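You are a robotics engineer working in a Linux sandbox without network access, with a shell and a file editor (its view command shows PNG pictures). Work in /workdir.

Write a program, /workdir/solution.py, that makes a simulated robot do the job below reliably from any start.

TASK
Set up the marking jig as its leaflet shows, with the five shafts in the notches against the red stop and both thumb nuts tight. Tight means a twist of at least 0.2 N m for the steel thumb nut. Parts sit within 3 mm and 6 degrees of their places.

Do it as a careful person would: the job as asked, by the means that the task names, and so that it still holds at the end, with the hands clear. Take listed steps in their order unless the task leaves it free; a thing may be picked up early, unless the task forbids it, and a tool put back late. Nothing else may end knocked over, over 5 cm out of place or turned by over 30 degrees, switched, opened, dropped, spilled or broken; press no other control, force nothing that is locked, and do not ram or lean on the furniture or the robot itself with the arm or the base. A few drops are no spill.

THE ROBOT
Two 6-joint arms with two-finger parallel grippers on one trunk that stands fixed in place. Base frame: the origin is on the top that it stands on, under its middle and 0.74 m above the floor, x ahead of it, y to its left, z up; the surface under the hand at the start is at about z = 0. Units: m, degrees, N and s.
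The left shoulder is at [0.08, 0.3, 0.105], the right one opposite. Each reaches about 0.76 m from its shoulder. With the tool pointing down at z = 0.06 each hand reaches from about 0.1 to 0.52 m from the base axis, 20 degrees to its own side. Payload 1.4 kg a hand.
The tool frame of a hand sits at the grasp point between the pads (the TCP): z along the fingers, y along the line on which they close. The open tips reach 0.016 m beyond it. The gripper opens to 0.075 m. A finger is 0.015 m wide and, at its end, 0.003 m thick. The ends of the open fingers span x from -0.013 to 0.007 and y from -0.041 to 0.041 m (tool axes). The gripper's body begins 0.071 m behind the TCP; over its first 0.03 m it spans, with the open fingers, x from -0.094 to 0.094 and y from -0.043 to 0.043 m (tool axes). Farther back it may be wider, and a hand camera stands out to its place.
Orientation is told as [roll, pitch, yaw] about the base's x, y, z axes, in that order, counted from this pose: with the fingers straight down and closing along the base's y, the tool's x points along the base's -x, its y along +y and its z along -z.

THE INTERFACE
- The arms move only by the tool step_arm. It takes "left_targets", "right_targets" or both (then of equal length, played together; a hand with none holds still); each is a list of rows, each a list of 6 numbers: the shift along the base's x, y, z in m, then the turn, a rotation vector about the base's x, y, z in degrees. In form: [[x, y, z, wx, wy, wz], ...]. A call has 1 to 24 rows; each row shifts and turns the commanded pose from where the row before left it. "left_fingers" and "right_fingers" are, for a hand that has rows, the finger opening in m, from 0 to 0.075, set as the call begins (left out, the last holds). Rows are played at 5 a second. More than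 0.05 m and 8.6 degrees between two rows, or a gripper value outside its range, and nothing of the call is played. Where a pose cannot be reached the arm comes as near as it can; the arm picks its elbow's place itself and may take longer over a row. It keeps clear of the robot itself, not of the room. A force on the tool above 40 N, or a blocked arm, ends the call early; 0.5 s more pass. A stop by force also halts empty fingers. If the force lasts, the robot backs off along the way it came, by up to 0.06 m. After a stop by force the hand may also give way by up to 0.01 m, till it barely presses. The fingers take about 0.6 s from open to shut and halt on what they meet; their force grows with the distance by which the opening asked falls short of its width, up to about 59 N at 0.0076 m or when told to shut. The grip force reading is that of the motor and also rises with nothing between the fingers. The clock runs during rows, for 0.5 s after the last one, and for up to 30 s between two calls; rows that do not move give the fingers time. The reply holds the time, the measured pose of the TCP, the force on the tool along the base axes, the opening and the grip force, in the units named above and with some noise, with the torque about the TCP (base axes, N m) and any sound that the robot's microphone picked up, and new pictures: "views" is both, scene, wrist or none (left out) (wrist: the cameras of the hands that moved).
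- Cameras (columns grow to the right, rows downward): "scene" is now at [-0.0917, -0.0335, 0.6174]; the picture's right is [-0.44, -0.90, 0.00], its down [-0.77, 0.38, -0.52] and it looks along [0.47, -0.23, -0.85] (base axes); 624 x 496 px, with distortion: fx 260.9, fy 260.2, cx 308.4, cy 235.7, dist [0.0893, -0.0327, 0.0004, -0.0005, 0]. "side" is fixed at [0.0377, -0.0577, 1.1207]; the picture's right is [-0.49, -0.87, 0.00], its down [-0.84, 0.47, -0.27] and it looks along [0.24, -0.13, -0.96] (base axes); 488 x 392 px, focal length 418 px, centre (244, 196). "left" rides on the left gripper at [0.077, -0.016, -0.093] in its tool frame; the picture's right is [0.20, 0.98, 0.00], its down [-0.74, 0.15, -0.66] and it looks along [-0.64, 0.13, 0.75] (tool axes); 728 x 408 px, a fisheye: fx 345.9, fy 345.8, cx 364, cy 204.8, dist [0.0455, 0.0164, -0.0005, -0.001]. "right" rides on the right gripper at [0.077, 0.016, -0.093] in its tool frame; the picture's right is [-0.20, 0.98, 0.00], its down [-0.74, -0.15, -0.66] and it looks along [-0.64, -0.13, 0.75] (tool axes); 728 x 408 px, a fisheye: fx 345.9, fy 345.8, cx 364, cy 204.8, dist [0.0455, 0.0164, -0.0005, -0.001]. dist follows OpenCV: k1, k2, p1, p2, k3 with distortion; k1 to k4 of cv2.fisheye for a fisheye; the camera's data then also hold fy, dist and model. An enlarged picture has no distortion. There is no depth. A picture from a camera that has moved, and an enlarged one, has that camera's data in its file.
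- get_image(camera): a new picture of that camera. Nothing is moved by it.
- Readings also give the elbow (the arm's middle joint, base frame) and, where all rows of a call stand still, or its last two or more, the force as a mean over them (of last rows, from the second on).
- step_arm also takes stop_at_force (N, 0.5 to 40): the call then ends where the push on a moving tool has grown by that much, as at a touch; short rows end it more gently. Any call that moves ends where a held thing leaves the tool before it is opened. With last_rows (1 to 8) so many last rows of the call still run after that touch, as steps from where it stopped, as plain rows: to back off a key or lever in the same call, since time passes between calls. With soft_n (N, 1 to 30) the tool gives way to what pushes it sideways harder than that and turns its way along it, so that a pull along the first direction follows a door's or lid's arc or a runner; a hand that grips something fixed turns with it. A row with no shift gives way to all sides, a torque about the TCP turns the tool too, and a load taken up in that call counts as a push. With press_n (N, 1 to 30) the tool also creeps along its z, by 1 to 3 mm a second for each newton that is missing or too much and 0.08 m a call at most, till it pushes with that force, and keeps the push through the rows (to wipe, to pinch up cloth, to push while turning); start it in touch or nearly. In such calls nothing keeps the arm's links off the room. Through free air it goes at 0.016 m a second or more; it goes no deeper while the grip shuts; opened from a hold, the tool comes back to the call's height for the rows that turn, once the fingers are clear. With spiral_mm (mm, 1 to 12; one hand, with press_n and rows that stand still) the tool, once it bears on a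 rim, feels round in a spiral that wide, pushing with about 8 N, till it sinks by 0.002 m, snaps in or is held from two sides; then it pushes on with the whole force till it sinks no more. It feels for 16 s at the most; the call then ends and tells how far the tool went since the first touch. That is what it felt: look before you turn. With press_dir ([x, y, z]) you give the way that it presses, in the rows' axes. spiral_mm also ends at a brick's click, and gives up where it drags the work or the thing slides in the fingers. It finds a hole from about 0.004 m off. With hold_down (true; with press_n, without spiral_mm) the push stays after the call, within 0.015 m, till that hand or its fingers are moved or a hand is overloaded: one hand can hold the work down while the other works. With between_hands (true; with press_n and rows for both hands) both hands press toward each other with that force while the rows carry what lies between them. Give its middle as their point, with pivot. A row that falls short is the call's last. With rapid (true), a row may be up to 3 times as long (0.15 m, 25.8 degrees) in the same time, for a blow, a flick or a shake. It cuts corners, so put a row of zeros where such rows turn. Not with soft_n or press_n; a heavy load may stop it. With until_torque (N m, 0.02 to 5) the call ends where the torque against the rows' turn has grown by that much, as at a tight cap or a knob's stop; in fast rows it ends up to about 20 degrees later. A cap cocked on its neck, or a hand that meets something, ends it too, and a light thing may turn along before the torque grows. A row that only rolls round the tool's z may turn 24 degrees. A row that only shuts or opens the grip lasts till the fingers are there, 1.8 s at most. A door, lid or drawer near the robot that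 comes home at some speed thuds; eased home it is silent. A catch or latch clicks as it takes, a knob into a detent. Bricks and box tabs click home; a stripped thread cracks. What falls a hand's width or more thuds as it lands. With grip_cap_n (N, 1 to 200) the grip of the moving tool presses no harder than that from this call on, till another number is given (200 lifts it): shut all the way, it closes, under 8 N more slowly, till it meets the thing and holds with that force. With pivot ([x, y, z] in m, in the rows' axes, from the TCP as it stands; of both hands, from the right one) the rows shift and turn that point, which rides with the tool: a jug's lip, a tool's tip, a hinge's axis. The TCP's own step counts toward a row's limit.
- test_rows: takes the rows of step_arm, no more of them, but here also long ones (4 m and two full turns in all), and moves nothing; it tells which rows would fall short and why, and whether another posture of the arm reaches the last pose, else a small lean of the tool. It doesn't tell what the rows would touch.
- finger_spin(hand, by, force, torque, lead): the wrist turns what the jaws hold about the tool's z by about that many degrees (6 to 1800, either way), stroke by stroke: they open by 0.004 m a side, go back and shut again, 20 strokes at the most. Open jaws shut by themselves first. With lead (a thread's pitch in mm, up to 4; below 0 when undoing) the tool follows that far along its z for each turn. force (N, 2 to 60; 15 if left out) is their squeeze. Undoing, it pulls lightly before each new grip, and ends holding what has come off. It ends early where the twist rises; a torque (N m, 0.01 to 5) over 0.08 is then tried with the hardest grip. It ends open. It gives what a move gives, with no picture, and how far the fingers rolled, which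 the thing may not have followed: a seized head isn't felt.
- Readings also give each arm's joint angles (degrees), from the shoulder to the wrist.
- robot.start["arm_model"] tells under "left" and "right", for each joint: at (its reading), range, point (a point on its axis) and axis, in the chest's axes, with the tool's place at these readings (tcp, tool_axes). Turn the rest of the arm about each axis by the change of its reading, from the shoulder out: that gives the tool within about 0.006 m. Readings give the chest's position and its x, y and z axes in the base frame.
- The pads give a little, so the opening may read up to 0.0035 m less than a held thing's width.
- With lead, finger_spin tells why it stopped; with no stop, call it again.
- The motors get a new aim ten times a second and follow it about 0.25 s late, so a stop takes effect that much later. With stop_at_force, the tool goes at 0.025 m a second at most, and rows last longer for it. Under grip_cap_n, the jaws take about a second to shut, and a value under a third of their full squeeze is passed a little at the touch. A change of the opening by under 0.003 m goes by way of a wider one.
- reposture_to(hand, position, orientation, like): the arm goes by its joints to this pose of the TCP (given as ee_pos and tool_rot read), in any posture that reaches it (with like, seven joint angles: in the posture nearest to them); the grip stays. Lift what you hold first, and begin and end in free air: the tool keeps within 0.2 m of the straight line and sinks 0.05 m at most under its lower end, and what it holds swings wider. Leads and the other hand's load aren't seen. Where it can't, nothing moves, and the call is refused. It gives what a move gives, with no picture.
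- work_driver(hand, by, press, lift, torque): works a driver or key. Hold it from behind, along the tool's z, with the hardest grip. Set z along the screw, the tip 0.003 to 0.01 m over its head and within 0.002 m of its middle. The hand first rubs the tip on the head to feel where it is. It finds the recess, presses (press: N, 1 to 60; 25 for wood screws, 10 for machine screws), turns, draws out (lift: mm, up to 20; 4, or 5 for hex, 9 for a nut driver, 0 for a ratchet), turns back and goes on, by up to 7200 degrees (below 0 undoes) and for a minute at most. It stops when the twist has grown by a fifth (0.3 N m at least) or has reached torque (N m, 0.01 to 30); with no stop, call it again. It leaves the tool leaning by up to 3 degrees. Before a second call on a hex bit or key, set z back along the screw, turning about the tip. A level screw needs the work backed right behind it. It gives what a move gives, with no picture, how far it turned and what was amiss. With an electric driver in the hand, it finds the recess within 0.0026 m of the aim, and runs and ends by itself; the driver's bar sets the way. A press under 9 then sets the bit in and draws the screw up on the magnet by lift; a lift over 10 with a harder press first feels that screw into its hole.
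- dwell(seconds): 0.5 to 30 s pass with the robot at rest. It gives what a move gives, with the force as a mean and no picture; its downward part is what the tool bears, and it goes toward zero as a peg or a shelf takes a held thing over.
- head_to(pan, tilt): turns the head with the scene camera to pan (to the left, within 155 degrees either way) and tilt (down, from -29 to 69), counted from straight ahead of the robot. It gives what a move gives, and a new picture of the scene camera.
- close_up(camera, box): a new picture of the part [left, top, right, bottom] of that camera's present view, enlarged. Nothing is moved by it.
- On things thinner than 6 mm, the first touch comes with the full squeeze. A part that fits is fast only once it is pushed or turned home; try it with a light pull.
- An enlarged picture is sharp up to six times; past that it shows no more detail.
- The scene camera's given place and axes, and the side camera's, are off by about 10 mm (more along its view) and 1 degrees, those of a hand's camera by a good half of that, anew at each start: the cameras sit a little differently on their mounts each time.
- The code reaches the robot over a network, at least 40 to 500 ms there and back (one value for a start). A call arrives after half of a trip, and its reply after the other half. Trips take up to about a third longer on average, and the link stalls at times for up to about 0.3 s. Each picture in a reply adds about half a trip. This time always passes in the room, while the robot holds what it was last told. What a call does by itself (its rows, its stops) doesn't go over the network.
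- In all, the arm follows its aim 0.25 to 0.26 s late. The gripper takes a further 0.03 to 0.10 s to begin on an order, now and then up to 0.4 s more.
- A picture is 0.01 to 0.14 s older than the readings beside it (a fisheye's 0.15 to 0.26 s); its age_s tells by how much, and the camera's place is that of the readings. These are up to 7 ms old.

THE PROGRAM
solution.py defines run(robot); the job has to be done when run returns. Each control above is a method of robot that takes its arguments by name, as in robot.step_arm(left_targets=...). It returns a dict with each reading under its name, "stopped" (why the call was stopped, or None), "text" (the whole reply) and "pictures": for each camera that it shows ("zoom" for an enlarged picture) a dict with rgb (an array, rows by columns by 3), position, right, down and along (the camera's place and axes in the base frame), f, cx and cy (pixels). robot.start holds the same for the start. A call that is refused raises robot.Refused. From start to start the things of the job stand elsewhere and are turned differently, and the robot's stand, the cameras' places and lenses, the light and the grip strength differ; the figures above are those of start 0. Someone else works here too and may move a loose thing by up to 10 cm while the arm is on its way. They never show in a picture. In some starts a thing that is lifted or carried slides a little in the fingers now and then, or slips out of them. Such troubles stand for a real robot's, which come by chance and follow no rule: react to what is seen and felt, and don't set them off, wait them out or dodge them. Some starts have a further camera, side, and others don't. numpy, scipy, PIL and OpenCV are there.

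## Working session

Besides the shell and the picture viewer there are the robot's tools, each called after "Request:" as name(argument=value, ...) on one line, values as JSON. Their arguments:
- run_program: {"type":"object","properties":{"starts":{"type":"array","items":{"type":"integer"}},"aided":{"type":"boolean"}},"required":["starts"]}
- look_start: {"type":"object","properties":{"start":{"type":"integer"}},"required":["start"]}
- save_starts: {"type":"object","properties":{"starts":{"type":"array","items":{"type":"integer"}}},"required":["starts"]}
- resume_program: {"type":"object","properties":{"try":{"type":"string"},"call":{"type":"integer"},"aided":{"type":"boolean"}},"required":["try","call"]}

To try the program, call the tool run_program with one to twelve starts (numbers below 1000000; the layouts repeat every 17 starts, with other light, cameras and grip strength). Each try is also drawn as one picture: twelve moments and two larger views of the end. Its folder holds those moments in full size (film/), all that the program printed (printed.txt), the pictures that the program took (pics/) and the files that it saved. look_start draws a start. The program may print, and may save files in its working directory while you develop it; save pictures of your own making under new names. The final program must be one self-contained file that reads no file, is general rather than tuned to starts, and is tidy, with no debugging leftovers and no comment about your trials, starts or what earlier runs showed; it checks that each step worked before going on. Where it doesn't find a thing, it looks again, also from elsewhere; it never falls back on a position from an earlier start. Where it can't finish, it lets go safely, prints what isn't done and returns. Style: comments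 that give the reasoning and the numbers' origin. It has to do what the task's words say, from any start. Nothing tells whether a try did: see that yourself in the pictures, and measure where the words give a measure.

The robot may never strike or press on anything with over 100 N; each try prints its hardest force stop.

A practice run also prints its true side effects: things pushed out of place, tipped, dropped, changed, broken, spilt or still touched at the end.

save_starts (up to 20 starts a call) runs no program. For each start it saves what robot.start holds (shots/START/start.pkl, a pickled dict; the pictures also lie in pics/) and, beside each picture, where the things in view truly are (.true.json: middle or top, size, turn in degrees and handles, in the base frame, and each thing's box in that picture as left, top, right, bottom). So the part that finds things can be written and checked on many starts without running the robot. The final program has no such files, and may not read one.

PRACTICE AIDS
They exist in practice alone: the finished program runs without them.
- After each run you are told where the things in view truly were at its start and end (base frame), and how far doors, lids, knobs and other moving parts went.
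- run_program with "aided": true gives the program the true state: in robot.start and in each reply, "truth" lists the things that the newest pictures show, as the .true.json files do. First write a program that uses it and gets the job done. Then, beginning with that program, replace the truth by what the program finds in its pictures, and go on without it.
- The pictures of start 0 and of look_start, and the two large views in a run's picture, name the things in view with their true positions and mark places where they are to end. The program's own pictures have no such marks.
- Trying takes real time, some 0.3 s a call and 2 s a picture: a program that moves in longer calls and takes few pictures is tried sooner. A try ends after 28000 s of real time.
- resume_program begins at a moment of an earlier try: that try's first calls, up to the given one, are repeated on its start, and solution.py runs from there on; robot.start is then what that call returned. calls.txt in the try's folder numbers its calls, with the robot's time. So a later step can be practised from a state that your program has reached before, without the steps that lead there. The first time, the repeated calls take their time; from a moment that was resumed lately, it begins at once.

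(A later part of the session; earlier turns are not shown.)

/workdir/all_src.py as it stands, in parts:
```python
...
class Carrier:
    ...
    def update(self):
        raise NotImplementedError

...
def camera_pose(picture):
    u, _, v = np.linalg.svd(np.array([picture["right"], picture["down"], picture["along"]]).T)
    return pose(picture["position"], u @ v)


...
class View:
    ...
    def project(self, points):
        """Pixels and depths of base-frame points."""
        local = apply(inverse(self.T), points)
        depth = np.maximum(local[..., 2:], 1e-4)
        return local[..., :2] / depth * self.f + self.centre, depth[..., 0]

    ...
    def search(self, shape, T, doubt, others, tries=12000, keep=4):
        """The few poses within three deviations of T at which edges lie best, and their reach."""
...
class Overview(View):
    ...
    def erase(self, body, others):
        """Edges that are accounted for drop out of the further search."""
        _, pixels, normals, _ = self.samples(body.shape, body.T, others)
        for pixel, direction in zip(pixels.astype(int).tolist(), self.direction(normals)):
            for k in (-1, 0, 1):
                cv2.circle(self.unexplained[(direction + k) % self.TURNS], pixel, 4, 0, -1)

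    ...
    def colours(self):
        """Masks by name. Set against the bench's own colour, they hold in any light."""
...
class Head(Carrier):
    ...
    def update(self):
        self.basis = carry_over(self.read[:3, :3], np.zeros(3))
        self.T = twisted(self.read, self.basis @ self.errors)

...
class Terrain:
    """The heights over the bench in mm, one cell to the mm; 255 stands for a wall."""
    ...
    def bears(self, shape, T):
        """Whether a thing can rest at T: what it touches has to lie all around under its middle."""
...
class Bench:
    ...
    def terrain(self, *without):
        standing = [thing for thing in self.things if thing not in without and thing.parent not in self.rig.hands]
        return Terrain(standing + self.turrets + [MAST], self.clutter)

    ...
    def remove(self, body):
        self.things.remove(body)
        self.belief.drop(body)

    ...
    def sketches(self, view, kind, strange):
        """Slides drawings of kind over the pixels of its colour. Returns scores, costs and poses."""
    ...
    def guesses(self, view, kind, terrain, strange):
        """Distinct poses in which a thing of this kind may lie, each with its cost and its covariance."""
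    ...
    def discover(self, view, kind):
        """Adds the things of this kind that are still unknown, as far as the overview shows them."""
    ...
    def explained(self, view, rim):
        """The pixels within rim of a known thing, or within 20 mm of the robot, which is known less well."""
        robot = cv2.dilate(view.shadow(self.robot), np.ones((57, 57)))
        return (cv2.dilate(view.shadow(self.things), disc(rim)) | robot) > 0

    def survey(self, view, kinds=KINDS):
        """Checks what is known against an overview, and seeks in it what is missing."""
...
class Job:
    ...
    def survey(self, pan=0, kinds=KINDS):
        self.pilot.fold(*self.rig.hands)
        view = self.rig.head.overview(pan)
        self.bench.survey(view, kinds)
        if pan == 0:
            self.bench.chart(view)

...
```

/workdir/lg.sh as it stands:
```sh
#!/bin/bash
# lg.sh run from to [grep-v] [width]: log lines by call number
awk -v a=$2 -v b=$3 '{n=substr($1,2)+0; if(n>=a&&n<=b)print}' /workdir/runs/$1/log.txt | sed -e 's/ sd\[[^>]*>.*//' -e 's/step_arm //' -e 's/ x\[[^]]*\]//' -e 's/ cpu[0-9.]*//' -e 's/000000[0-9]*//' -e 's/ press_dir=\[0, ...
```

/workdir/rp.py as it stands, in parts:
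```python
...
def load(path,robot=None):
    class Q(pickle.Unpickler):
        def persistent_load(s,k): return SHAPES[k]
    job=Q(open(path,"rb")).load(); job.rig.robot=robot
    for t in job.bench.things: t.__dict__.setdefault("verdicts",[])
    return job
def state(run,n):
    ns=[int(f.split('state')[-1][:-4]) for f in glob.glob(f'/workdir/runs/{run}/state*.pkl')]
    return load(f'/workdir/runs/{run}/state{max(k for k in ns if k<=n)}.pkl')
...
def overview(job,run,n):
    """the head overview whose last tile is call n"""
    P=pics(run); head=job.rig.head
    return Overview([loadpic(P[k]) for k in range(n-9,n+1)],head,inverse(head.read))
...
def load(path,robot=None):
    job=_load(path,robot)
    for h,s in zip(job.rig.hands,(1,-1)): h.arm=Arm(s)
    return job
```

View /workdir/v/m1.png

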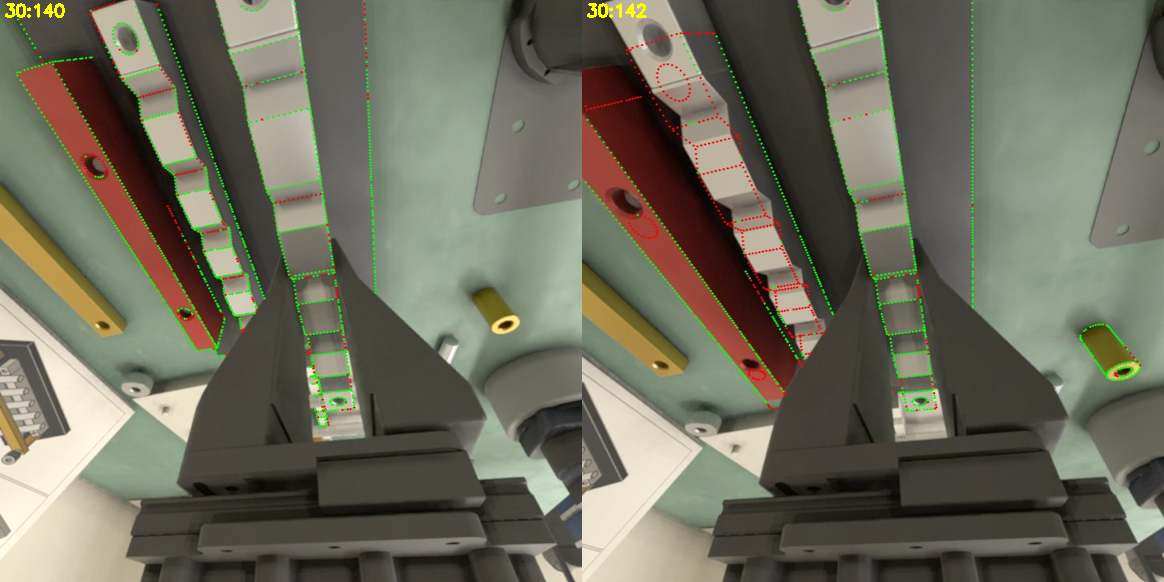

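```bash
cd /workdir && for r in 32 28; do echo == $r; grep -nE 'LEG|TROUBLE|INJECT' runs/035_start$r/log.txt | tail -32 | cut -c1-150; done
```

```text
== 32
599:[299 567s] LEG sleeve right cost0.4 last=True from[197 130 15] tilt8 to[163 -109 32] tilt8 grip[-0 -2 15] cpu139
628:[311 590s] INJECT sleeve [175 -72 125]
631:[313 594s] TROUBLE dropped
645:[327 604s] LEG sleeve right cost6.9 last=False from[159 -65 26] tilt3 to[250 -430 9] tilt0 grip[-9 -0 4] cpu157
689:[348 665s] LEG sleeve left cost1.2 last=True from[327 256 16] tilt15 to[163 -109 32] tilt15 grip[-2 -0 19] cpu160
755:[374 715s] LEG sleeve right cost4.4 last=True from[251 -430 9] tilt37 to[368 -80 31] tilt53 grip[-9 -0 15] cpu175
821:[403 781s] LEG sleeve right cost0.7 last=True from[370 -78 31] tilt4 to[369 -79 31] tilt8 grip[-2 -1 15] cpu181
838:[407 790s] LEG shaft right cost0.6 last=True from[265 36 21] tilt2 to[202 -103 40] tilt0 grip[-0 11 1] cpu184
896:[428 832s] LEG shaft right cost0.6 last=True from[265 68 20] tilt2 to[234 -97 39] tilt0 grip[-0 11 1] cpu192
959:[453 876s] LEG shaft left cost0.5 last=True from[265 100 20] tilt9 to[265 -93 39] tilt7 grip[-0 12 -1] cpu199
1023:[480 931s] LEG shaft left cost2.4 last=True from[222 241 6] tilt4 to[297 -89 39] tilt15 grip[-13 0 -1] cpu205
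1085:[505 974s] LEG shaft left cost2.9 last=False from[274 237 6] tilt13 to[160 90 6] tilt8 grip[-13 -0 -3] cpu214
1130:[523 1008s] LEG shaft right cost0.4 last=True from[160 90 7] tilt1 to[329 -84 40] tilt0 grip[-11 -0 1] cpu218
1191:[548 1059s] LEG shaft right cost0.6 last=True from[202 -101 40] tilt0 to[202 -103 40] tilt0 grip[0 11 1] cpu225
1208:[552 1067s] LEG shaft right cost0.6 last=True from[234 -99 41] tilt1 to[234 -98 40] tilt0 grip[0 11 1] cpu227
1225:[556 1074s] LEG shaft right cost0.6 last=True from[266 -93 40] tilt0 to[266 -93 40] tilt0 grip[-0 11 -1] cpu230
1242:[560 1081s] LEG shaft right cost0.6 last=True from[297 -88 40] tilt0 to[297 -89 40] tilt0 grip[-11 -3 1] cpu233
1259:[564 1089s] LEG shaft right cost0.6 last=True from[329 -84 40] tilt0 to[329 -84 40] tilt0 grip[-11 0 1] cpu236
1276:[568 1096s] LEG bar right cost0.7 last=True from[441 -219 6] tilt0 to[266 -94 51] tilt0 grip[1 0 13] cpu238
1304:[578 1116s] INJECT bar [283 -104 107]
1307:[580 1119s] TROUBLE dropped
1377:[659 1268s] TROUBLE no bar is in sight
1433:[712 1418s] TROUBLE no hand can get at a dowel
1468:[728 1449s] LEG nut left cost0.3 last=False from[408 83 24] tilt7 to[420 280 9] tilt7 grip[-0 1 13] cpu456
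1518:[747 1528s] TROUBLE no hand can get at a dowel
1547:[759 1552s] TROUBLE no hand can get at a dowel
1575:[770 1590s] TROUBLE no hand can get at a dowel
1603:[781 1628s] TROUBLE no hand can get at a dowel
1631:[792 1666s] TROUBLE no hand can get at a dowel
1659:[803 1704s] TROUBLE no hand can get at a dowel
1687:[814 1742s] TROUBLE no hand can get at a dowel
1715:[825 1780s] TROUBLE no hand can get at a dowel
== 28
402:[168 278s] TROUBLE dropped
418:[183 290s] LEG sleeve left cost2.8 last=True from[307 -39 31] tilt8 to[324 -38 31] tilt7 grip[0 0 19] cpu128
488:[211 351s] LEG sleeve left cost2.6 last=False from[518 224 15] tilt8 to[170 70 16] tilt8 grip[-0 -0 15] cpu149
515:[222 381s] INJECT sleeve [438 146 63]
518:[224 383s] TROUBLE dropped
530:[238 393s] LEG sleeve right cost2.5 last=True from[436 147 28] tilt38 to[324 -246 31] tilt37 grip[-2 -5 13] cpu157
588:[262 435s] LEG shaft right cost0.4 last=True from[129 -20 6] tilt0 to[325 -78 39] tilt0 grip[-11 0 1] cpu162
647:[284 469s] LEG shaft right cost0.4 last=True from[112 136 6] tilt3 to[325 -110 39] tilt0 grip[-11 0 1] cpu168
708:[309 501s] LEG shaft right cost0.6 last=True from[283 57 20] tilt2 to[325 -142 39] tilt0 grip[0 11 1] cpu173
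766:[330 528s] LEG shaft right cost0.7 last=True from[283 89 20] tilt9 to[325 -174 39] tilt7 grip[0 12 -1] cpu177
825:[352 556s] LEG shaft right cost0.6 last=True from[283 121 20] tilt9 to[325 -206 39] tilt8 grip[0 11 -2] cpu181
853:[364 576s] INJECT shaft [340 24 89]
856:[366 578s] TROUBLE dropped
873:[380 589s] LEG shaft left cost3.8 last=False from[372 33 22] tilt3 to[170 90 6] tilt0 grip[-11 0 -25] cpu197
923:[401 634s] LEG shaft right cost0.7 last=True from[170 89 6] tilt1 to[325 -206 39] tilt0 grip[-11 -0 1] cpu201
984:[427 676s] LEG shaft right cost0.6 last=True from[324 -78 39] tilt0 to[325 -79 39] tilt0 grip[-11 0 1] cpu206
1001:[431 681s] LEG shaft right cost0.5 last=True from[325 -110 39] tilt0 to[325 -110 39] tilt0 grip[-11 0 1] cpu208
1018:[435 685s] LEG shaft right cost0.5 last=True from[324 -142 39] tilt0 to[325 -142 39] tilt0 grip[0 11 1] cpu210
1035:[439 690s] LEG shaft right cost0.5 last=True from[325 -174 39] tilt0 to[325 -174 39] tilt0 grip[0 11 1] cpu211
1052:[443 695s] LEG shaft right cost1.1 last=True from[326 -206 39] tilt0 to[325 -206 39] tilt0 grip[-11 0 1] cpu212
1069:[447 699s] LEG bar right cost0.2 last=True from[444 -259 5] tilt0 to[324 -142 51] tilt0 grip[-1 -0 11] cpu214
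1098:[458 718s] INJECT bar [335 -166 103]
1101:[460 721s] TROUBLE dropped
1185:[539 820s] TROUBLE no bar is in sight
1266:[617 920s] TROUBLE no bar is in sight
1349:[697 1024s] TROUBLE no bar is in sight
1430:[775 1123s] TROUBLE no bar is in sight
1511:[853 1221s] TROUBLE no bar is in sight
1594:[933 1326s] TROUBLE no bar is in sight
1675:[1011 1426s] TROUBLE no bar is in sight
1756:[1089 1526s] TROUBLE no bar is in sight
1841:[1171 1638s] TROUBLE no bar is in sight
```

```bash
cd /workdir && cat src/b_shape.py | head -150; cat lib.py
```

```text
# ---------------------------------------------------------------------------
# Shapes: convex solids (what hides and what is in the way) and the edges that
# a camera sees on them. Sizes are given in mm.
# ---------------------------------------------------------------------------

class Shape:
    FACES = 14    # every solid is padded to this many planes, so that they stack
    STEP = 1.5    # mm between two samples of an edge

    def __init__(self):
        self.planes = np.zeros((0, self.FACES, 4))
        self.corners = []                 # of each solid
        self.points = np.zeros((0, 3))    # edge samples ...
        self.tangents = np.zeros((0, 3))  # ... and the way the edge runs there
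        self.runs = np.zeros(0, int)      # ... and which edge it is
        self.barrels = []                 # upright cylinders: their outline depends on the view

    def solid(self, corners):
        corners = np.array(corners, float) * MM
        planes = ConvexHull(corners).equations
        planes = planes[np.unique(planes.round(6), axis=0, return_index=True)[1]]
        planes = planes[np.arange(self.FACES) % len(planes)]
        self.planes = np.concatenate([self.planes, planes[None]])
        self.corners.append(corners)
        return self

    def edge(self, points, tangents):
        self.runs = np.r_[self.runs, np.full(len(points), self.runs.max(initial=-1) + 1)]
        self.points = np.vstack([self.points, points * MM])
        self.tangents = np.vstack([self.tangents, tangents])
        return self

    def line(self, *path):
        for a, b in itertools.pairwise(np.array(path, float)):
            count = int(np.linalg.norm(b - a) / self.STEP + 0.37) or 1
            share = (np.arange(count)[:, None] + 0.5) / count
            self.edge(a + share * (b - a), np.tile(unit(b - a), (count, 1)))
        return self

    def ring(self, x, y, z, radius):
        angle = np.linspace(0, 2 * np.pi, 12 + 4 * int(radius * 0.77), endpoint=False)
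        out = np.c_[np.cos(angle), np.sin(angle), 0 * angle]
        for half in np.split(out, 2):
            self.edge([x, y, z] + radius * half, np.cross(Z, half))
        return self

    def block(self, xs, ys, zs):
        return self.solid(list(itertools.product(xs, ys, zs)))

    def prism(self, outline, y0, y1):
        """The edges of an x-z outline drawn out from y0 to y1."""
        for y in (y0, y1):
            self.line(*[(x, y, z) for x, z in outline + outline[:1]])
        for x, z in outline:
            self.line((x, y0, z), (x, y1, z))
        return self

    def box(self, length, width, z0, z1):
        x, y = length / 2, width / 2
        self.prism([(-x, z0), (x, z0), (x, z1), (-x, z1)], -y, y)
        return self.block((-x, x), (-y, y), (z0, z1))

    def rod(self, x, y, z0, z1, radius, bevels=(0, 0)):
        """An upright cylinder; a bevel of None leaves that end without an edge."""
        low, high = (bevel or 0 for bevel in bevels)
        self.barrels.append(np.array([x, y, z0 + low, z1 - high, radius]) * MM)
        for z, bevel, inward in ((z0, bevels[0], 1), (z1, bevels[1], -1)):
            if bevel is not None:
                self.ring(x, y, z + inward * bevel, radius)
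        angle = np.arange(12) * np.pi / 6
        return self.solid([(x + radius * np.cos(a), y + radius * np.sin(a), z)
                           for a in angle for z in (z0, z1)])

    def comb(self, length, y0, y1, z0, z1, notch):
        """A bar with five V notches, each as deep as it is half wide."""
        feet = [-length / 2, *NOTCHES, length / 2]
        outline = [(feet[-1], z0), (feet[0], z0), (feet[0], z1)]
        for x in NOTCHES:
            outline += [(x - notch, z1), (x, z1 - notch), (x + notch, z1)]
        self.prism(outline + [(feet[-1], z1)], y0, y1)
        for a, b in itertools.pairwise(feet):
            tooth = [(x, z) for x, z in outline[1:] + [(feet[-1], z1)] if a <= x <= b]
            self.solid([(x, y, z) for x, z in tooth + [(a, z0), (b, z0)] for y in (y0, y1)])
        return self

    def outline(self, eye):
        """Points, tangents and runs of all edges for a camera at eye (in the shape's frame)."""
        points, tangents, runs = [self.points], [self.tangents], [self.runs]
        for x, y, z0, z1, radius in self.barrels:
            toward = unit(np.array([eye[0] - x, eye[1] - y, 0]))
            cosine = min(radius / (np.hypot(eye[0] - x, eye[1] - y) + 1e-9), 1)
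            count = int((z1 - z0) / MM / self.STEP + 0.37) or 1
            heights = z0 + (np.arange(count)[:, None] + 0.5) / count * (z1 - z0)
            for side in (-1, 1):
                out = cosine * toward + side * np.sqrt(1 - cosine ** 2) * np.array([-toward[1], toward[0], 0])
                points.append([x, y, 0] + radius * out + heights * Z)
                tangents.append(np.tile(Z, (count, 1)))
                runs.append(np.full(count, runs[-1].max(initial=-1) + 1))
        return np.vstack(points), np.vstack(tangents), np.concatenate(runs)

    def hull(self):
        return np.vstack(self.corners)

    def reach(self):
        return np.linalg.norm(self.hull, axis=1).max()

    def core(self):
        """A few points well inside it, its middle among them."""
        low, high = self.hull.min(0), self.hull.max(0)
        grid = low + (high - low) * np.array(list(itertools.product((0.15, 0.3, 0.5, 0.7, 0.85), repeat=3)))
        grid = grid[self.distance(grid) < 0]
        chosen = [np.linalg.norm(grid - grid.mean(0), axis=1).argmin()]
        for _ in range(8):
            chosen.append(np.linalg.norm(grid[:, None] - grid[chosen], axis=2).min(1).argmax())
        return grid[chosen]

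    @functools.cache
    def skin(self, step):
        """The corners, and points about step apart all over the surface."""
        points = []
        for corners in self.corners:
            for triangle in corners[ConvexHull(corners).simplices]:
                count = int(np.ptp(triangle, axis=0).max() / step) + 1
                i, j = np.triu_indices(count + 1)
                points.append(np.c_[i, j - i, count - j] / count @ triangle)
        points = np.vstack(points)
        return np.vstack([self.hull, points[np.unique(np.rint(points / step), axis=0, return_index=True)[1]]])

    def distance(self, points):
        """How far points (in the shape's frame) are from it; below 0 inside."""
        return (self.planes[:, :, :3] @ points.T + self.planes[:, :, 3:]).max(1).min(0)

    def hides(self, eye, points, skin=0.25 * MM):
        """Whether the sight lines from eye to points pass through it, deeper than skin."""
        normals = self.planes[:, :, :3]
        start = (normals @ eye + self.planes[:, :, 3] + skin)[:, :, None]
        slope = normals @ (points - eye).T + 1e-12
        crossing = -start / slope
        enters = np.where(slope < 0, crossing, 0).max(1)
        leaves = np.where(slope > 0, crossing, 1).min(1)
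        return (enters < leaves).any(0)


NOTCHES = (-64, -32, 0, 32, 64)
import glob
def source(upto='z'):
    return ''.join(open(f).read() for f in sorted(glob.glob('/workdir/src/*.py')) if f.split('/')[-1][0]<=upto)
_s=source()
try:
    if open('/workdir/all_src.py').read()!=_s: open('/workdir/all_src.py','w').write(_s)
except OSError: pass
exec(compile(_s,'/workdir/all_src.py','exec'))
np.set_printoptions(suppress=True,linewidth=200,precision=2)
U=np.array([1e3]*3+[180/np.pi]*3)
def read_pose(r,h): return pose(r[h+'_ee_pos'],Rotation.from_euler('xyz',r[h+'_tool_rot'],degrees=True).as_matrix())@DOWN
def draw(view,bodies,others=(),scale=1,im=None):
    im=view.rgb[:,:,::-1].copy(); im=(255*(im/255.)**0.75).astype('u1')
    im=cv2.resize(im,None,fx=scale,fy=scale,interpolation=cv2.INTER_CUBIC)
    for b in bodies:
        _,px,n,_=view.samples(b.shape,b.T,[o for o in [*bodies,*others] if o is not b])
        if not len(px): continue
        o,w=view.match(px,n,2)
        for p,oo,ww in zip(px,o,w):
            q=(p+0.5)*scale-0.5
            cv2.circle(im,(int(round(q[0]*8)),int(round(q[1]*8))),6,(0,255,0) if abs(oo)<1.2 and ww>.4 else (0,0,255),-1,cv2.LINE_AA,3)
    return im
KIND={'jig plate':'plate','locating dowel':'dowel','brass sleeve':'sleeve','notched rail':'rail','red stop':'stop','clamp bar':'bar','steel shaft':'shaft','steel thumb nut':'nut','peg board':'board'}
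def truth_body(t):
    k=KIND[t['name']]; c=np.array(t['centre'],float); R=turn(Z*t['yaw']*DEG)
    if k in('plate','board'): c[2]=0
    else: c[2]=np.mean(t['foot_top_z']) if not t['tilt'] else c[2]
    if k=='shaft': R=R@turn(X*-90*DEG)
    if k=='nut' and t['tilt']==180: R=turn(X*np.pi)
    return Body(k,pose(c,R))
```

```bash
cd /workdir && ./lg.sh 035_start32 580 715 'THINGS\|  \. ' 170 | head -60; echo; ./lg.sh 035_start28 460 500 'THINGS\|  \. ' 170 | head -30; ls runs/035_start32/s*.jpg runs/035_start28/s*.jpg | tr '\n' ' '
```

```text
[580] . f=0.0 r3 ->[284.5 -91.7 126.8][-0.7 0.9 7.2] F[1 1 0] M[0.00 0.00 -0.01] w0.2 
[580] TROUBLE dropped
[580] RECOVER
[580] SAVED recover
[580] UNLOAD
[581] . f=0.0 r3 ->[284.5 -91.7 126.8][-0.7 0.9 7.2] F[2 2 1] M[-0.03 0.00 0.01] w0.2 
[582] .  r23[-37.8 -208.8 384.0 4.9 -109.6 -11.6] ->[245.3 -302.8 507.9][-179.1 -70.4 178.6] F[2 -1 -3] M[-0.04 -0.04 0.04] w0.2 
[582] SURVEY
[583] . head_to pan=0 tilt=60 
[593] SEEK
[593] SURVEY
[594] . head_to pan=0 tilt=60 
[604] SURVEY
[605] . head_to pan=-35 tilt=60 
[615] see plate s0.30 n410 z1.6 off[-1.6 0.2 -0.0 0.0 0.0 -0.0]
[615] cand plate 0.40 s0.35 [262 -80 -0] z[0.00 -0.00 1.00]
[615] cand plate 0.39 s0.36 [262 -80 -0] z[0.00 -0.00 1.00]
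[615] cand bar 0.17 s0.58 [301 -102 6] z[-0.00 0.00 1.00]
[615] cand bar 0.15 s0.43 [340 -94 6] z[-0.00 0.00 1.00]
[615] SURVEY
[616] . head_to pan=35 tilt=60 
[626] cand plate 0.39 s0.33 [316 597 -0] z[0.01 -0.00 1.00]
[626] cand plate 0.38 s0.36 [274 -95 -0] z[0.00 0.00 1.00]
[626] cand bar 0.17 s0.58 [314 -127 6] z[0.00 -0.00 1.00]
[626] cand bar 0.06 s0.37 [349 -120 6] z[-0.00 -0.00 1.00]
[627] . f=0.075 l12[70.2 -0.0 -333.0 0.1 80.9 -0.2] ->[319.8 303.6 185.1][0.0 -30.2 -0.3] F[-0 0 0] M[-0.03 -0.07 -0.06] w75.0 
[628] . f=0.075 l15[-164.6 -166.8 -61.8 19.5 26.4 -71.7] ->[152.9 133.3 118.2][0.6 4.1 -72.2] F[-1 1 0] M[0.01 -0.01 0.02] w75.0 
[629] orient share0 fit0.84 s0.82 n217 z0.8 off[-0.3 -0.6 0.7 0.1 0.1 -0.1] ra
[629] see rack s0.82 n586 z1.0 off[-0.1 -0.4 0.4 0.1 0.0 -0.1]
[629] look tool[126.3 110.1 114.9]
[630] . f=0.075 l8[53.4 -150.1 7.3 -2.8 -0.5 0.1] ->[207.7 -15.7 126.6][0.0 1.4 -72.1] F[-4 6 -4] M[-0.09 -0.04 -0.06] w75.0 
[631] orient share0 fit0.87 s0.83 n151 z0.8 off[-0.6 -0.8 -0.4 -0.1 -0.0 -0.1] ra
[631] see rack s0.82 n454 z1.2 off[-0.5 -0.5 -0.2 -0.0 -0.0 -0.1]
[631] look tool[183.5 -38.1 122.8]
[632] . f=0.075 l10[34.9 218.5 -5.3 2.4 1.1 34.6] ->[239.7 204.5 122.2][0.3 4.4 -37.5] F[1 0 2] M[-0.05 -0.01 0.01] w75.0 
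[633] orient share0 fit0.85 s0.83 n276 z1.1 off[1.1 0.4 0.4 0.1 -0.1 0.2] ra,bo
[633] see rack s0.83 n587 z1.3 off[0.7 0.1 0.2 0.0 -0.0 0.1]
[633] see board s0.88 n197 z0.9 off[0.0 0.1 0.2 0.0 -0.0 0.0]
[633] look tool[220.6 187.5 120.9]
[634] . f=0.075 l8[130.7 -96.7 -1.7 -2.1 -3.6 0.3] ->[370.7 108.5 120.4][0.7 0.0 -37.6] F[-2 1 -1] M[0.01 0.01 -0.03] w75.0 
[635] orient share0 fit0.85 s0.82 n244 z0.8 off[-0.5 -0.7 0.1 0.1 0.1 -0.2] ra,bo,nu,nu
[635] see rack s0.82 n404 z1.8 off[-0.3 -0.5 -0.0 0.0 -0.0 -0.2]
[635] see board s0.90 n353 z0.7 off[-0.0 0.0 -0.1 0.0 0.0 0.0]
[635] see nut s0.69 n78 z0.4 off[0.0 0.0 0.0 -0.0 -0.0 0.0]
[635] look tool[353.6 95.4 119.6]
[636] . f=0.075 l24[-217.9 370.9 0.2 -17.9 -1.6 105.6] ->[155.3 476.5 119.2][2.9 3.9 67.6] F[1 2 2] M[-0.11 0.01 -0.05] w75.0 
[637] . f=0.075 l1 ->[154.5 477.1 118.7][2.8 4.0 67.7] F[0 -0 1] M[-0.02 0.02 0.02] w75.0 
[639] .  l24[166.9 -178.0 279.1 31.5 -70.7 -67.6] ->[323.4 297.2 396.7][1.3 -82.8 -1.9] F[0 1 -2] M[-0.01 0.08 -0.04] w75.0 
[640] .  l4[-74.7 0.1 113.7 -0.0 -26.7 -0.0] ->[249.2 298.5 510.5][-179.8 -70.4 179.4] F[-0 2 -5] M[0.00 -0.11 -0.07] w75.0 
[641] . f=0.075 r12[72.2 0.9 -327.8 0.6 80.3 1.6] ->[317.6 -300.4 186.7][0.2 -30.3 -0.1] F[3 0 2] M[0.00 0.02 -0.05] w75.1 
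[642] . f=0.075 r15[-180.3 -175.3 -66.2 14.8 26.0 -71.3] ->[137.7 -476.3 118.3][-3.2 0.7 -70.4] F[0 1 0] M[0.00 -0.01 0.02] w75.1 
[644] . f=0.075 r8[96.9 67.8 0.8 0.6 -0.7 35.2] ->[229.1 -407.3 118.8][-2.6 1.3 -35.7] F[-0 1 -1] M[-0.04 0.02 0.03] w75.1 
[646] . f=0.075 r8[132.9 -92.1 -0.9 0.1 0.1 0.0] ->[366.7 -501.0 120.9][-2.6 0.9 -35.7] F[-2 1 -1] M[-0.05 -0.01 -0.03] w75.1 
[648] . f=0.075 r10[-95.6 205.6 -2.3 0.7 -0.1 35.3] ->[269.9 -294.9 117.4][-1.5 1.5 -0.3] F[-1 0 -0] M[-0.01 0.02 -0.02] w75.1 
[650] . f=0.075 r8[161.6 -2.4 0.3 -0.2 -0.0 -0.4] ->[434.1 -295.3 115.9][-1.6 0.8 -0.6] F[-3 0 -0] M[0.02 -0.02 -0.04] w75.1 
[652] . f=0.075 r10[-195.7 113.6 4.1 0.7 0.1 35.3] ->[236.9 -184.4 121.7][-1.0 1.6 34.3] F[1 1 0] M[0.02 0.02 0.04] w75.1 
[654] . f=0.075 r8[132.3 92.7 -1.7 1.4 -2.0 -0.1] ->[369.0 -91.3 123.3][-1.1 -1.7 34.5] F[-2 -1 0] M[0.06 -0.01 -0.03] w75.1 
[655] orient share0 fit0.79 s0.73 n137 z0.4 off[-0.2 0.1 0.1 -0.0 -0.1 0.1] ra,bo
[655] see rack s0.68 n273 z1.1 off[-0.0 -0.3 0.5 -0.0 0.1 -0.0]
[655] see board s0.79 n229 z2.1 off[-0.1 0.4 0.0 0.0 -0.1 0.1]

[460] . f=0.0 r3 ->[330.5 -159.0 121.5][1.3 3.8 69.0] F[1 1 1] M[-0.03 -0.01 -0.07] w0.0 
[460] TROUBLE dropped
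[460] RECOVER
[460] SAVED recover
[460] UNLOAD
[461] . f=0.0 r3 ->[330.5 -159.0 121.5][1.3 3.8 69.0] F[1 1 0] M[0.01 0.00 -0.05] w0.0 
[462] .  r24[-10.3 -142.5 276.0 36.4 -75.9 -64.2] ->[319.7 -301.8 395.7][2.6 -82.8 -2.3] F[1 -2 -4] M[-0.04 -0.05 0.09] w0.0 
[463] .  r4[-74.7 0.1 113.7 -0.0 -26.7 -0.0] ->[243.3 -298.8 510.6][178.8 -70.7 -178.4] F[0 -1 -0] M[-0.01 0.01 0.06] w0.0 
[463] SURVEY
[464] . head_to pan=0 tilt=60 
[474] cand bar 0.28 s0.34 [322 -144 50] z[-0.00 -0.02 1.00]
[474] SEEK
[474] SURVEY
[475] . head_to pan=0 tilt=60 
[485] cand bar 0.27 s0.35 [322 -144 50] z[-0.00 -0.02 1.00]
[485] SURVEY
[486] . head_to pan=-35 tilt=60 
[496] SURVEY
[497] . head_to pan=35 tilt=60 
runs/035_start28/s0020.jpg runs/035_start28/s0183.jpg runs/035_start28/s0238.jpg runs/035_start28/s0380.jpg runs/035_start28/s0474.jpg runs/035_start28/s0485.jpg runs/035_start28/s0552.jpg runs/035_start28/s0563.jpg runs/035_start28/s0630.jpg runs/035_start28/s0641.jpg runs/035_start28/s0710.jpg runs/035_start28/s0721.jpg runs/035_start28/s0788.jpg runs/035_start28/s0799.jpg runs/035_start28/s0866.jpg runs/035_start28/s0877.jpg runs/035_start28/s0946.jpg runs/035_start28/s0957.jpg runs/035_start28/s1024.jpg runs/035_start28/s1035.jpg runs/035_start28/s1106.jpg runs/035_start28/s1117.jpg runs/035_start32/s0020.jpg runs/035_start32/s0050.jpg runs/035_start32/s0145.jpg runs/035_start32/s0173.jpg runs/035_start32/s0198.jpg runs/035_start32/s0229.jpg runs/035_start32/s0327.jpg runs/035_start32/s0593.jpg runs/035_start32/s0604.jpg runs/035_start32/s0672.jpg runs/035_start32/s0683.jpg runs/035_start32/s0728.jpg runs/035_start32/s0759.jpg runs/035_start32/s0770.jpg runs/035_start32/s0781.jpg runs/035_start32/s0792.jpg runs/035_start32/s0803.jpg runs/035_start32/s0814.jpg runs/035_start32/s0825.jpg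 
```

```bash
cd /workdir && cat > t72.py <<'E'
from rp import *
import sys
ims=[]
for run,n in (('035_start32',593),('035_start28',474),('035_start27',0),('035_start25',0)):
    ss=sorted(glob.glob(f'runs/{run}/s0*.jpg')+glob.glob(f'runs/{run}/s1*.jpg'))
    if not n: n=int(ss[-1][-8:-4])
    job=state(run,n+1); im=cv2.imread(f'runs/{run}/s{n:04d}.jpg'); v=overview(job,run,n)
    c={'035_start32':(.28,-.1,.04),'035_start28':(.33,-.15,.04),'035_start27':(.245,.107,.02),'035_start25':(.225,-.207,.02)}[run]
    u,w=v.project(np.array(c))[0].astype(int)
    ims.append(cv2.resize(im[w-200:w+200,u-250:u+250],None,fx=1.3,fy=1.3,interpolation=cv2.INTER_CUBIC)); print(run,n)
cv2.imwrite('v/m1.png',np.vstack([np.hstack(ims[:2]),np.hstack(ims[2:])]))
E
OMP_NUM_THREADS=1 python3 t72.py
```

```text
035_start32 593
035_start28 474
035_start27 402
035_start25 499
```

View /workdir/v/m1.png

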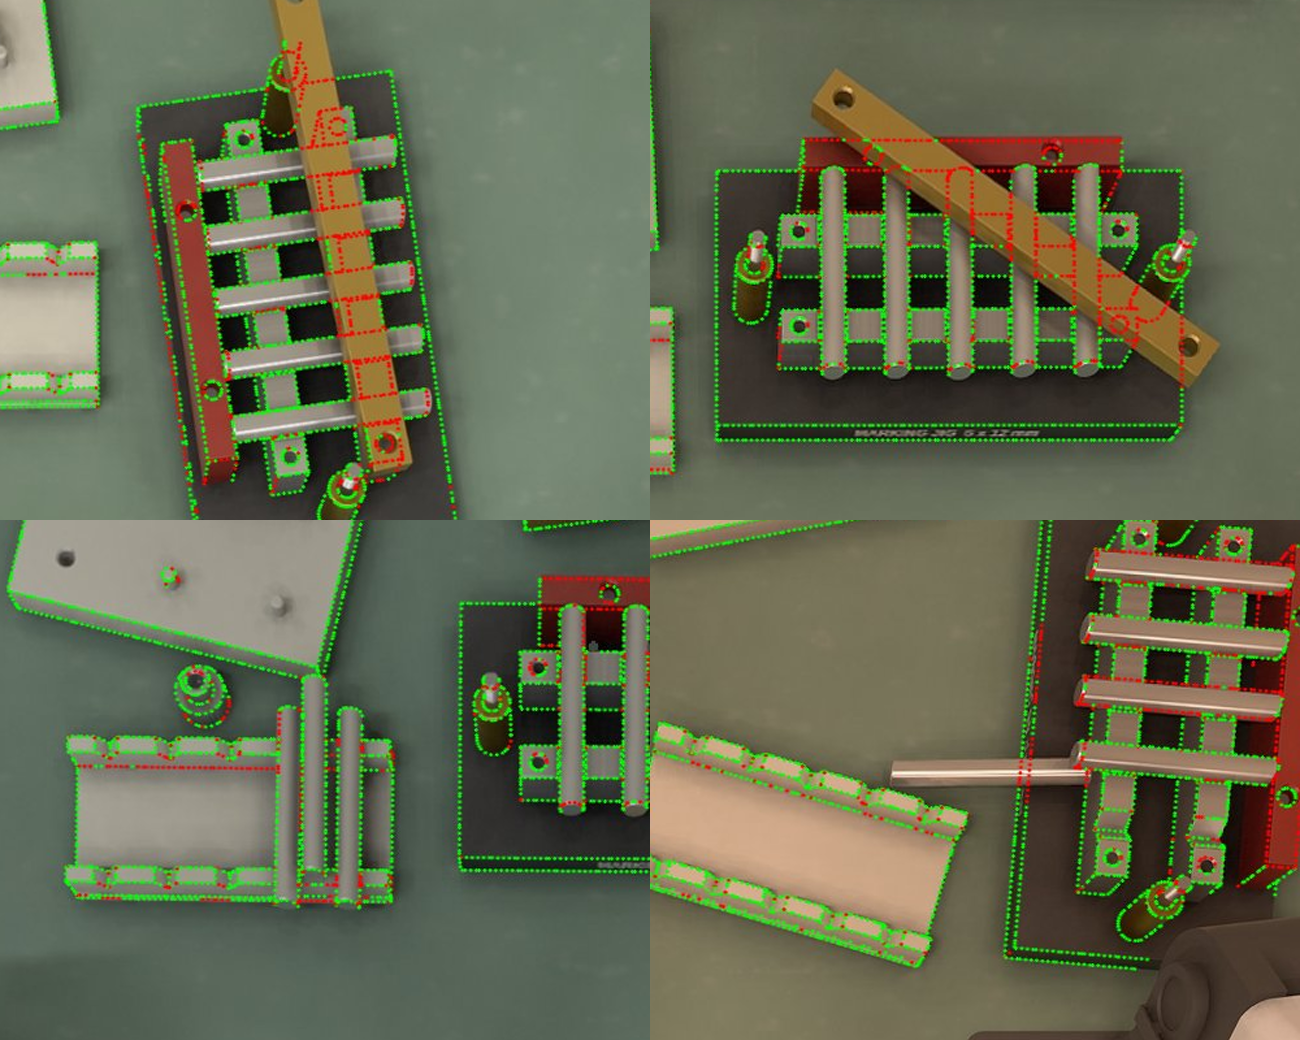

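```bash
cd /workdir && cat > t73.py <<'E'
from rp import *
import sys,lib,time
run,n,kind=sys.argv[1],int(sys.argv[2]),sys.argv[3]; c=np.array(eval(sys.argv[4]))*MM
job=state(run,n-10); b=job.bench
for h in job.rig.hands:
    if h.held: b.remove(h.held); h.held=None
    h.q=FOLDED; h.update()
head=job.rig.head; head.read=camera_pose(json.load(open(sorted(glob.glob(f'runs/{run}/pics/0*_scene.json'))[1]))); head.update()
v=overview(job,run,n)
b.survey(v,['plate'])
for t in b.things: v.erase(t,b.but(t))
strange=v.colours['other']&~b.explained(v,3); terrain=Terrain(b.things)
sk=b.sketches(v,kind,strange); print(len(sk))
for cost,T in sk[:6]: print('sk',cost,T[:3,3]*1e3,T[:3,0],T[:3,2])
for cost,T,d in b.guesses(v,kind,terrain,strange)[:14]:
    s=b.fit(v,kind,T,d); print(f'{cost:.2f}',T[:3,3]*1e3,T[:3,0 if kind not in RODS else 2],'->',s.T[:3,3]*1e3,s.T[:3,0],s.T[:3,2],f's{s.support:.2f} n{s.count} z{s.surprise:.1f}',terrain.bears(SHAPES[kind],s.T))
lib.DEBUG=lambda w,*a: print(w,a[0],f'{a[1]:.2f} s{a[2].support:.2f}',a[2].T[:3,3]*1e3) if w=='found' else 0
b.discover(v,kind)
E
export OMP_NUM_THREADS=1; (python3 t73.py 035_start32 593 bar 296,-98,60 > /tmp/a.txt 2>&1 &  python3 t73.py 035_start28 474 bar 333,-163,51 > /tmp/b.txt 2>&1; wait); cat /tmp/a.txt /tmp/b.txt | cut -c1-170
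```

```text
832
sk 0 [451.1  -88.32   6.  ] [0.98 0.21 0.  ] [0. 0. 1.]
sk 0 [ 342.97 -107.73    6.  ] [0.98 0.21 0.  ] [0. 0. 1.]
sk 0 [453.87 -85.55   6.  ] [0.98 0.21 0.  ] [0. 0. 1.]
sk 0 [456.64 -85.55   6.  ] [0.98 0.21 0.  ] [0. 0. 1.]
sk 0 [451.1  -85.55   6.  ] [0.98 0.21 0.  ] [0. 0. 1.]
sk 0 [ 340.2  -107.73    6.  ] [0.98 0.21 0.  ] [0. 0. 1.]
-0.03 [266.07 -94.13  51.15] [ 0.99  0.14 -0.  ] -> [265.82 -94.13  51.11] [ 0.99  0.14 -0.01] [0.01 0.   1.  ] s0.19 n336 z0.6 True
995
sk 0 [ 376.28 -171.56    6.  ] [0.57 0.82 0.  ] [0. 0. 1.]
sk 0 [ 376.28 -171.56    6.  ] [0.6 0.8 0. ] [0. 0. 1.]
sk 0 [ 365.19 -185.42    6.  ] [0.57 0.82 0.  ] [0. 0. 1.]
sk 0 [ 373.51 -168.78    6.  ] [0.62 0.78 0.  ] [0. 0. 1.]
sk 0 [ 390.15 -179.88    6.  ] [0.45 0.89 0.  ] [0. 0. 1.]
sk 0 [ 387.37 -179.88    6.  ] [0.45 0.89 0.  ] [0. 0. 1.]
-0.03 [ 323.75 -142.36   50.46] [ 0. -1. -0.] -> [ 321.89 -143.75   50.19] [ 0.02 -1.   -0.02] [-0.   -0.02  1.  ] s0.35 n324 z2.3 True
found bar 0.28 s0.35 [ 321.89 -143.75   50.19]
```

```bash
cd /workdir && for r in 25 27; do echo == $r; grep -nE 'LEG|TROUBLE|INJECT' runs/035_start$r/log.txt | tail -14 | cut -c1-150;  grep THINGS runs/035_start$r/log.txt | tail -1 | tr ' ' '\n' | tr '\n' ' ' | grep -o 'shaft\[[^]]*\]' | tr '\n' ' '; echo; done; grep -n 'cand shaft' runs/035_start25/log.txt | tail -22 | cut -c1-120
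```

```text
== 25
814:[331 539s] TROUBLE dropped
826:[345 549s] LEG shaft right cost3.6 last=True from[282 -219 16] tilt25 to[224 -299 39] tilt30 grip[-11 -3 -6] cpu189
892:[374 614s] LEG shaft right cost2.9 last=True from[224 -298 45] tilt39 to[224 -299 39] tilt30 grip[-10 -3 -5] cpu200
951:[394 648s] LEG shaft right cost2.3 last=True from[224 -300 40] tilt31 to[224 -299 39] tilt30 grip[-10 -3 -5] cpu206
967:[398 653s] TROUBLE no hand can get at a shaft
977:[411 665s] TROUBLE no hand can get at a shaft
984:[422 671s] TROUBLE no hand can get at a shaft
991:[433 677s] TROUBLE no hand can get at a shaft
998:[444 684s] TROUBLE no hand can get at a shaft
1005:[455 691s] TROUBLE no hand can get at a shaft
1012:[466 698s] TROUBLE no hand can get at a shaft
1019:[477 705s] TROUBLE no hand can get at a shaft
1026:[488 712s] TROUBLE no hand can get at a shaft
1033:[499 719s] TROUBLE no hand can get at a shaft
shaft[288 -305 40] shaft[320 -307 41] shaft[540 272 21] shaft[256 -301 41] shaft[224 -300 41] 
== 27
577:[235 435s] INJECT shaft [244 127 76]
580:[237 437s] TROUBLE dropped
596:[250 446s] LEG shaft right cost1.7 last=True from[20 143 6] tilt1 to[270 -21 39] tilt8 grip[-11 -0 2] cpu167
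655:[275 500s] LEG shaft left cost6.8 last=True from[181 294 6] tilt16 to[270 -52 39] tilt17 grip[-13 -4 -0] cpu176
714:[301 548s] TROUBLE no hand can get at a shaft
723:[314 558s] TROUBLE no hand can get at a shaft
729:[325 567s] TROUBLE no hand can get at a shaft
735:[336 576s] TROUBLE no hand can get at a shaft
741:[347 584s] TROUBLE no hand can get at a shaft
747:[358 592s] TROUBLE no hand can get at a shaft
753:[369 601s] TROUBLE no hand can get at a shaft
759:[380 610s] TROUBLE no hand can get at a shaft
765:[391 620s] TROUBLE no hand can get at a shaft
771:[402 628s] TROUBLE no hand can get at a shaft
shaft[270 -52 39] shaft[269 -20 40] shaft[230 126 21] shaft[229 95 21] shaft[245 113 23] 
23:[20 14s]     cand shaft 0.83 s0.88 [196 -110 21] z[0.95 -0.30 0.03]
24:[20 14s]     cand shaft 0.82 s0.88 [206 -80 21] z[0.95 -0.30 0.03]
25:[20 14s]     cand shaft 0.82 s0.88 [215 -49 20] z[0.95 -0.30 0.03]
26:[20 14s]     cand shaft 0.80 s0.85 [187 -141 21] z[0.96 -0.29 0.02]
27:[20 14s]     cand shaft 0.80 s0.89 [179 -172 18] z[-0.96 0.29 -0.05]
28:[20 14s]     cand shaft 0.47 s0.62 [314 165 6] z[0.04 1.00 -0.01]
486:[203 318s]     cand shaft 0.56 s0.53 [539 272 21] z[-0.11 0.99 0.04]
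487:[203 318s]     cand shaft 0.56 s0.75 [315 168 6] z[0.08 0.98 -0.16]
488:[203 318s]     cand shaft 0.51 s0.73 [273 -220 31] z[-0.12 0.97 0.19]
489:[203 318s]     cand shaft 0.50 s0.66 [279 -214 22] z[-0.00 1.00 0.00]
490:[203 318s]     cand shaft 0.48 s0.64 [274 -207 30] z[-0.11 0.98 0.17]
491:[203 318s]     cand shaft 0.46 s0.64 [274 -223 29] z[-0.01 1.00 0.01]
```

```bash
cd /workdir && python3 - <<'E'
import glob,re,numpy as np
tot=0;low=0
for f in sorted(glob.glob('runs/0[23]*/log.txt')):
    prev=''
    for l in open(f):
        if 'orient share' in l: prev=l
        m=re.search(r'see plate s([\d.]+) n(\d+) z([\d.]+) off\[([^]]*)\] sd\[([^]]*)\]',l)
        if m:
            tot+=1; off=np.array(m[4].split(),float); sd=np.array(m[5].split(),float)
            if float(m[1])<.45: low+=1; print('LOW',f.split('/')[1],l[:90].strip())
            elif np.linalg.norm(off[:2])>3 and np.linalg.norm(off[:2])>3*np.linalg.norm(sd[:2]): print(f.split('/')[1],l[:90].strip(),'|',prev[prev.find('orient'):][:40].strip())
print(tot,low)
E
```

```text
LOW 020_start57 [323 533s]     see plate s0.38 n217 z1.1 off[0.0 -0.0 0.0 -0.0 0.1 0.0] sd[0.2 0.1 0.1 0.1
LOW 020_start61 [302 507s]     see plate s0.44 n242 z0.6 off[-0.0 -0.0 -0.1 0.0 0.0 0.0] sd[0.2 0.1 0.2 0.
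LOW 024_start71 [231 339s]     see plate s0.36 n243 z1.2 off[-0.1 -0.0 -0.2 0.0 0.1 -0.0] sd[0.2 0.1 0.4 0
LOW 024_start76 [361 613s]     see plate s0.29 n49 z0.2 off[0.0 -0.0 -0.0 -0.0 -0.0 0.0] sd[0.3 0.4 0.6 0.
LOW 024_start78 [442 676s]     see plate s0.40 n249 z1.3 off[-0.0 0.1 -0.1 -0.0 -0.1 0.1] sd[0.4 0.5 0.4 0
LOW 024_start78 [474 715s]     see plate s0.44 n72 z0.9 off[0.1 -0.0 -0.3 0.0 -0.0 0.0] sd[0.3 0.2 0.5 0.1
LOW 035_start28 [457 713s]     see plate s0.32 n183 z0.2 off[-0.0 0.0 -0.0 0.0 -0.0 -0.0] sd[0.4 0.3 0.5 0
035_start30 [142 272s]     see plate s0.84 n81 z1.6 off[0.5 9.2 0.2 0.1 0.0 0.3] sd[0.3 0.4 0.4 0.2 0. | orient share0 fit0.80 s0.72 n290 z0.7 of
035_start30 [148 292s]     see plate s0.70 n86 z2.1 off[0.1 12.7 0.1 0.0 0.0 0.5] sd[0.4 0.4 0.4 0.2 0 | orient share0.1 fit0.62 s0.49 n271 z2.3
035_start30 [157 306s]     see plate s0.89 n91 z2.0 off[-0.7 11.9 0.2 0.1 0.1 0.4] sd[0.3 0.4 0.4 0.2 | orient share0 fit0.67 s0.63 n250 z1.1 of
LOW 035_start30 [173 322s]     see plate s0.27 n379 z2.5 off[0.2 -3.6 1.0 0.1 0.2 -0.5] sd[0.7 1.8 0.9 0.4
LOW 035_start30 [206 430s]     see plate s0.44 n468 z2.2 off[2.1 0.2 -0.2 0.0 -0.0 -0.0] sd[1.1 0.6 0.4 0.
LOW 035_start30 [305 660s]     see plate s0.34 n301 z1.8 off[-0.1 0.9 -0.2 -0.3 0.0 0.4] sd[1.2 1.2 1.3 0.
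LOW 035_start30 [307 664s]     see plate s0.44 n191 z1.5 off[-0.3 1.0 -0.4 -0.3 0.3 0.3] sd[1.5 1.5 1.2 0.
LOW 035_start30 [312 672s]     see plate s0.44 n173 z0.8 off[-0.1 0.6 -0.3 -0.0 -0.0 0.1] sd[1.0 1.0 1.0 0
LOW 035_start32 [615 1150s]     see plate s0.30 n410 z1.6 off[-1.6 0.2 -0.0 0.0 0.0 -0.0] sd[1.0 0.4 0.2 0
LOW 035_start33 [349 599s]     see plate s0.31 n200 z0.6 off[0.0 0.0 0.1 -0.0 -0.0 0.0] sd[0.2 0.1 0.4 0.1
035_start33 [456 780s]     see plate s0.79 n113 z0.7 off[-0.2 -3.3 0.2 -0.1 0.0 -0.3] sd[0.3 0.3 0.4 0 | orient share0 fit0.82 s0.76 n308 z3.1 of
035_start33 [458 782s]     see plate s0.80 n115 z1.0 off[0.4 3.4 -0.4 0.1 0.1 0.0] sd[0.3 0.3 0.4 0.2 | orient share0 fit0.68 s0.52 n271 z3.2 of
2860 14
```

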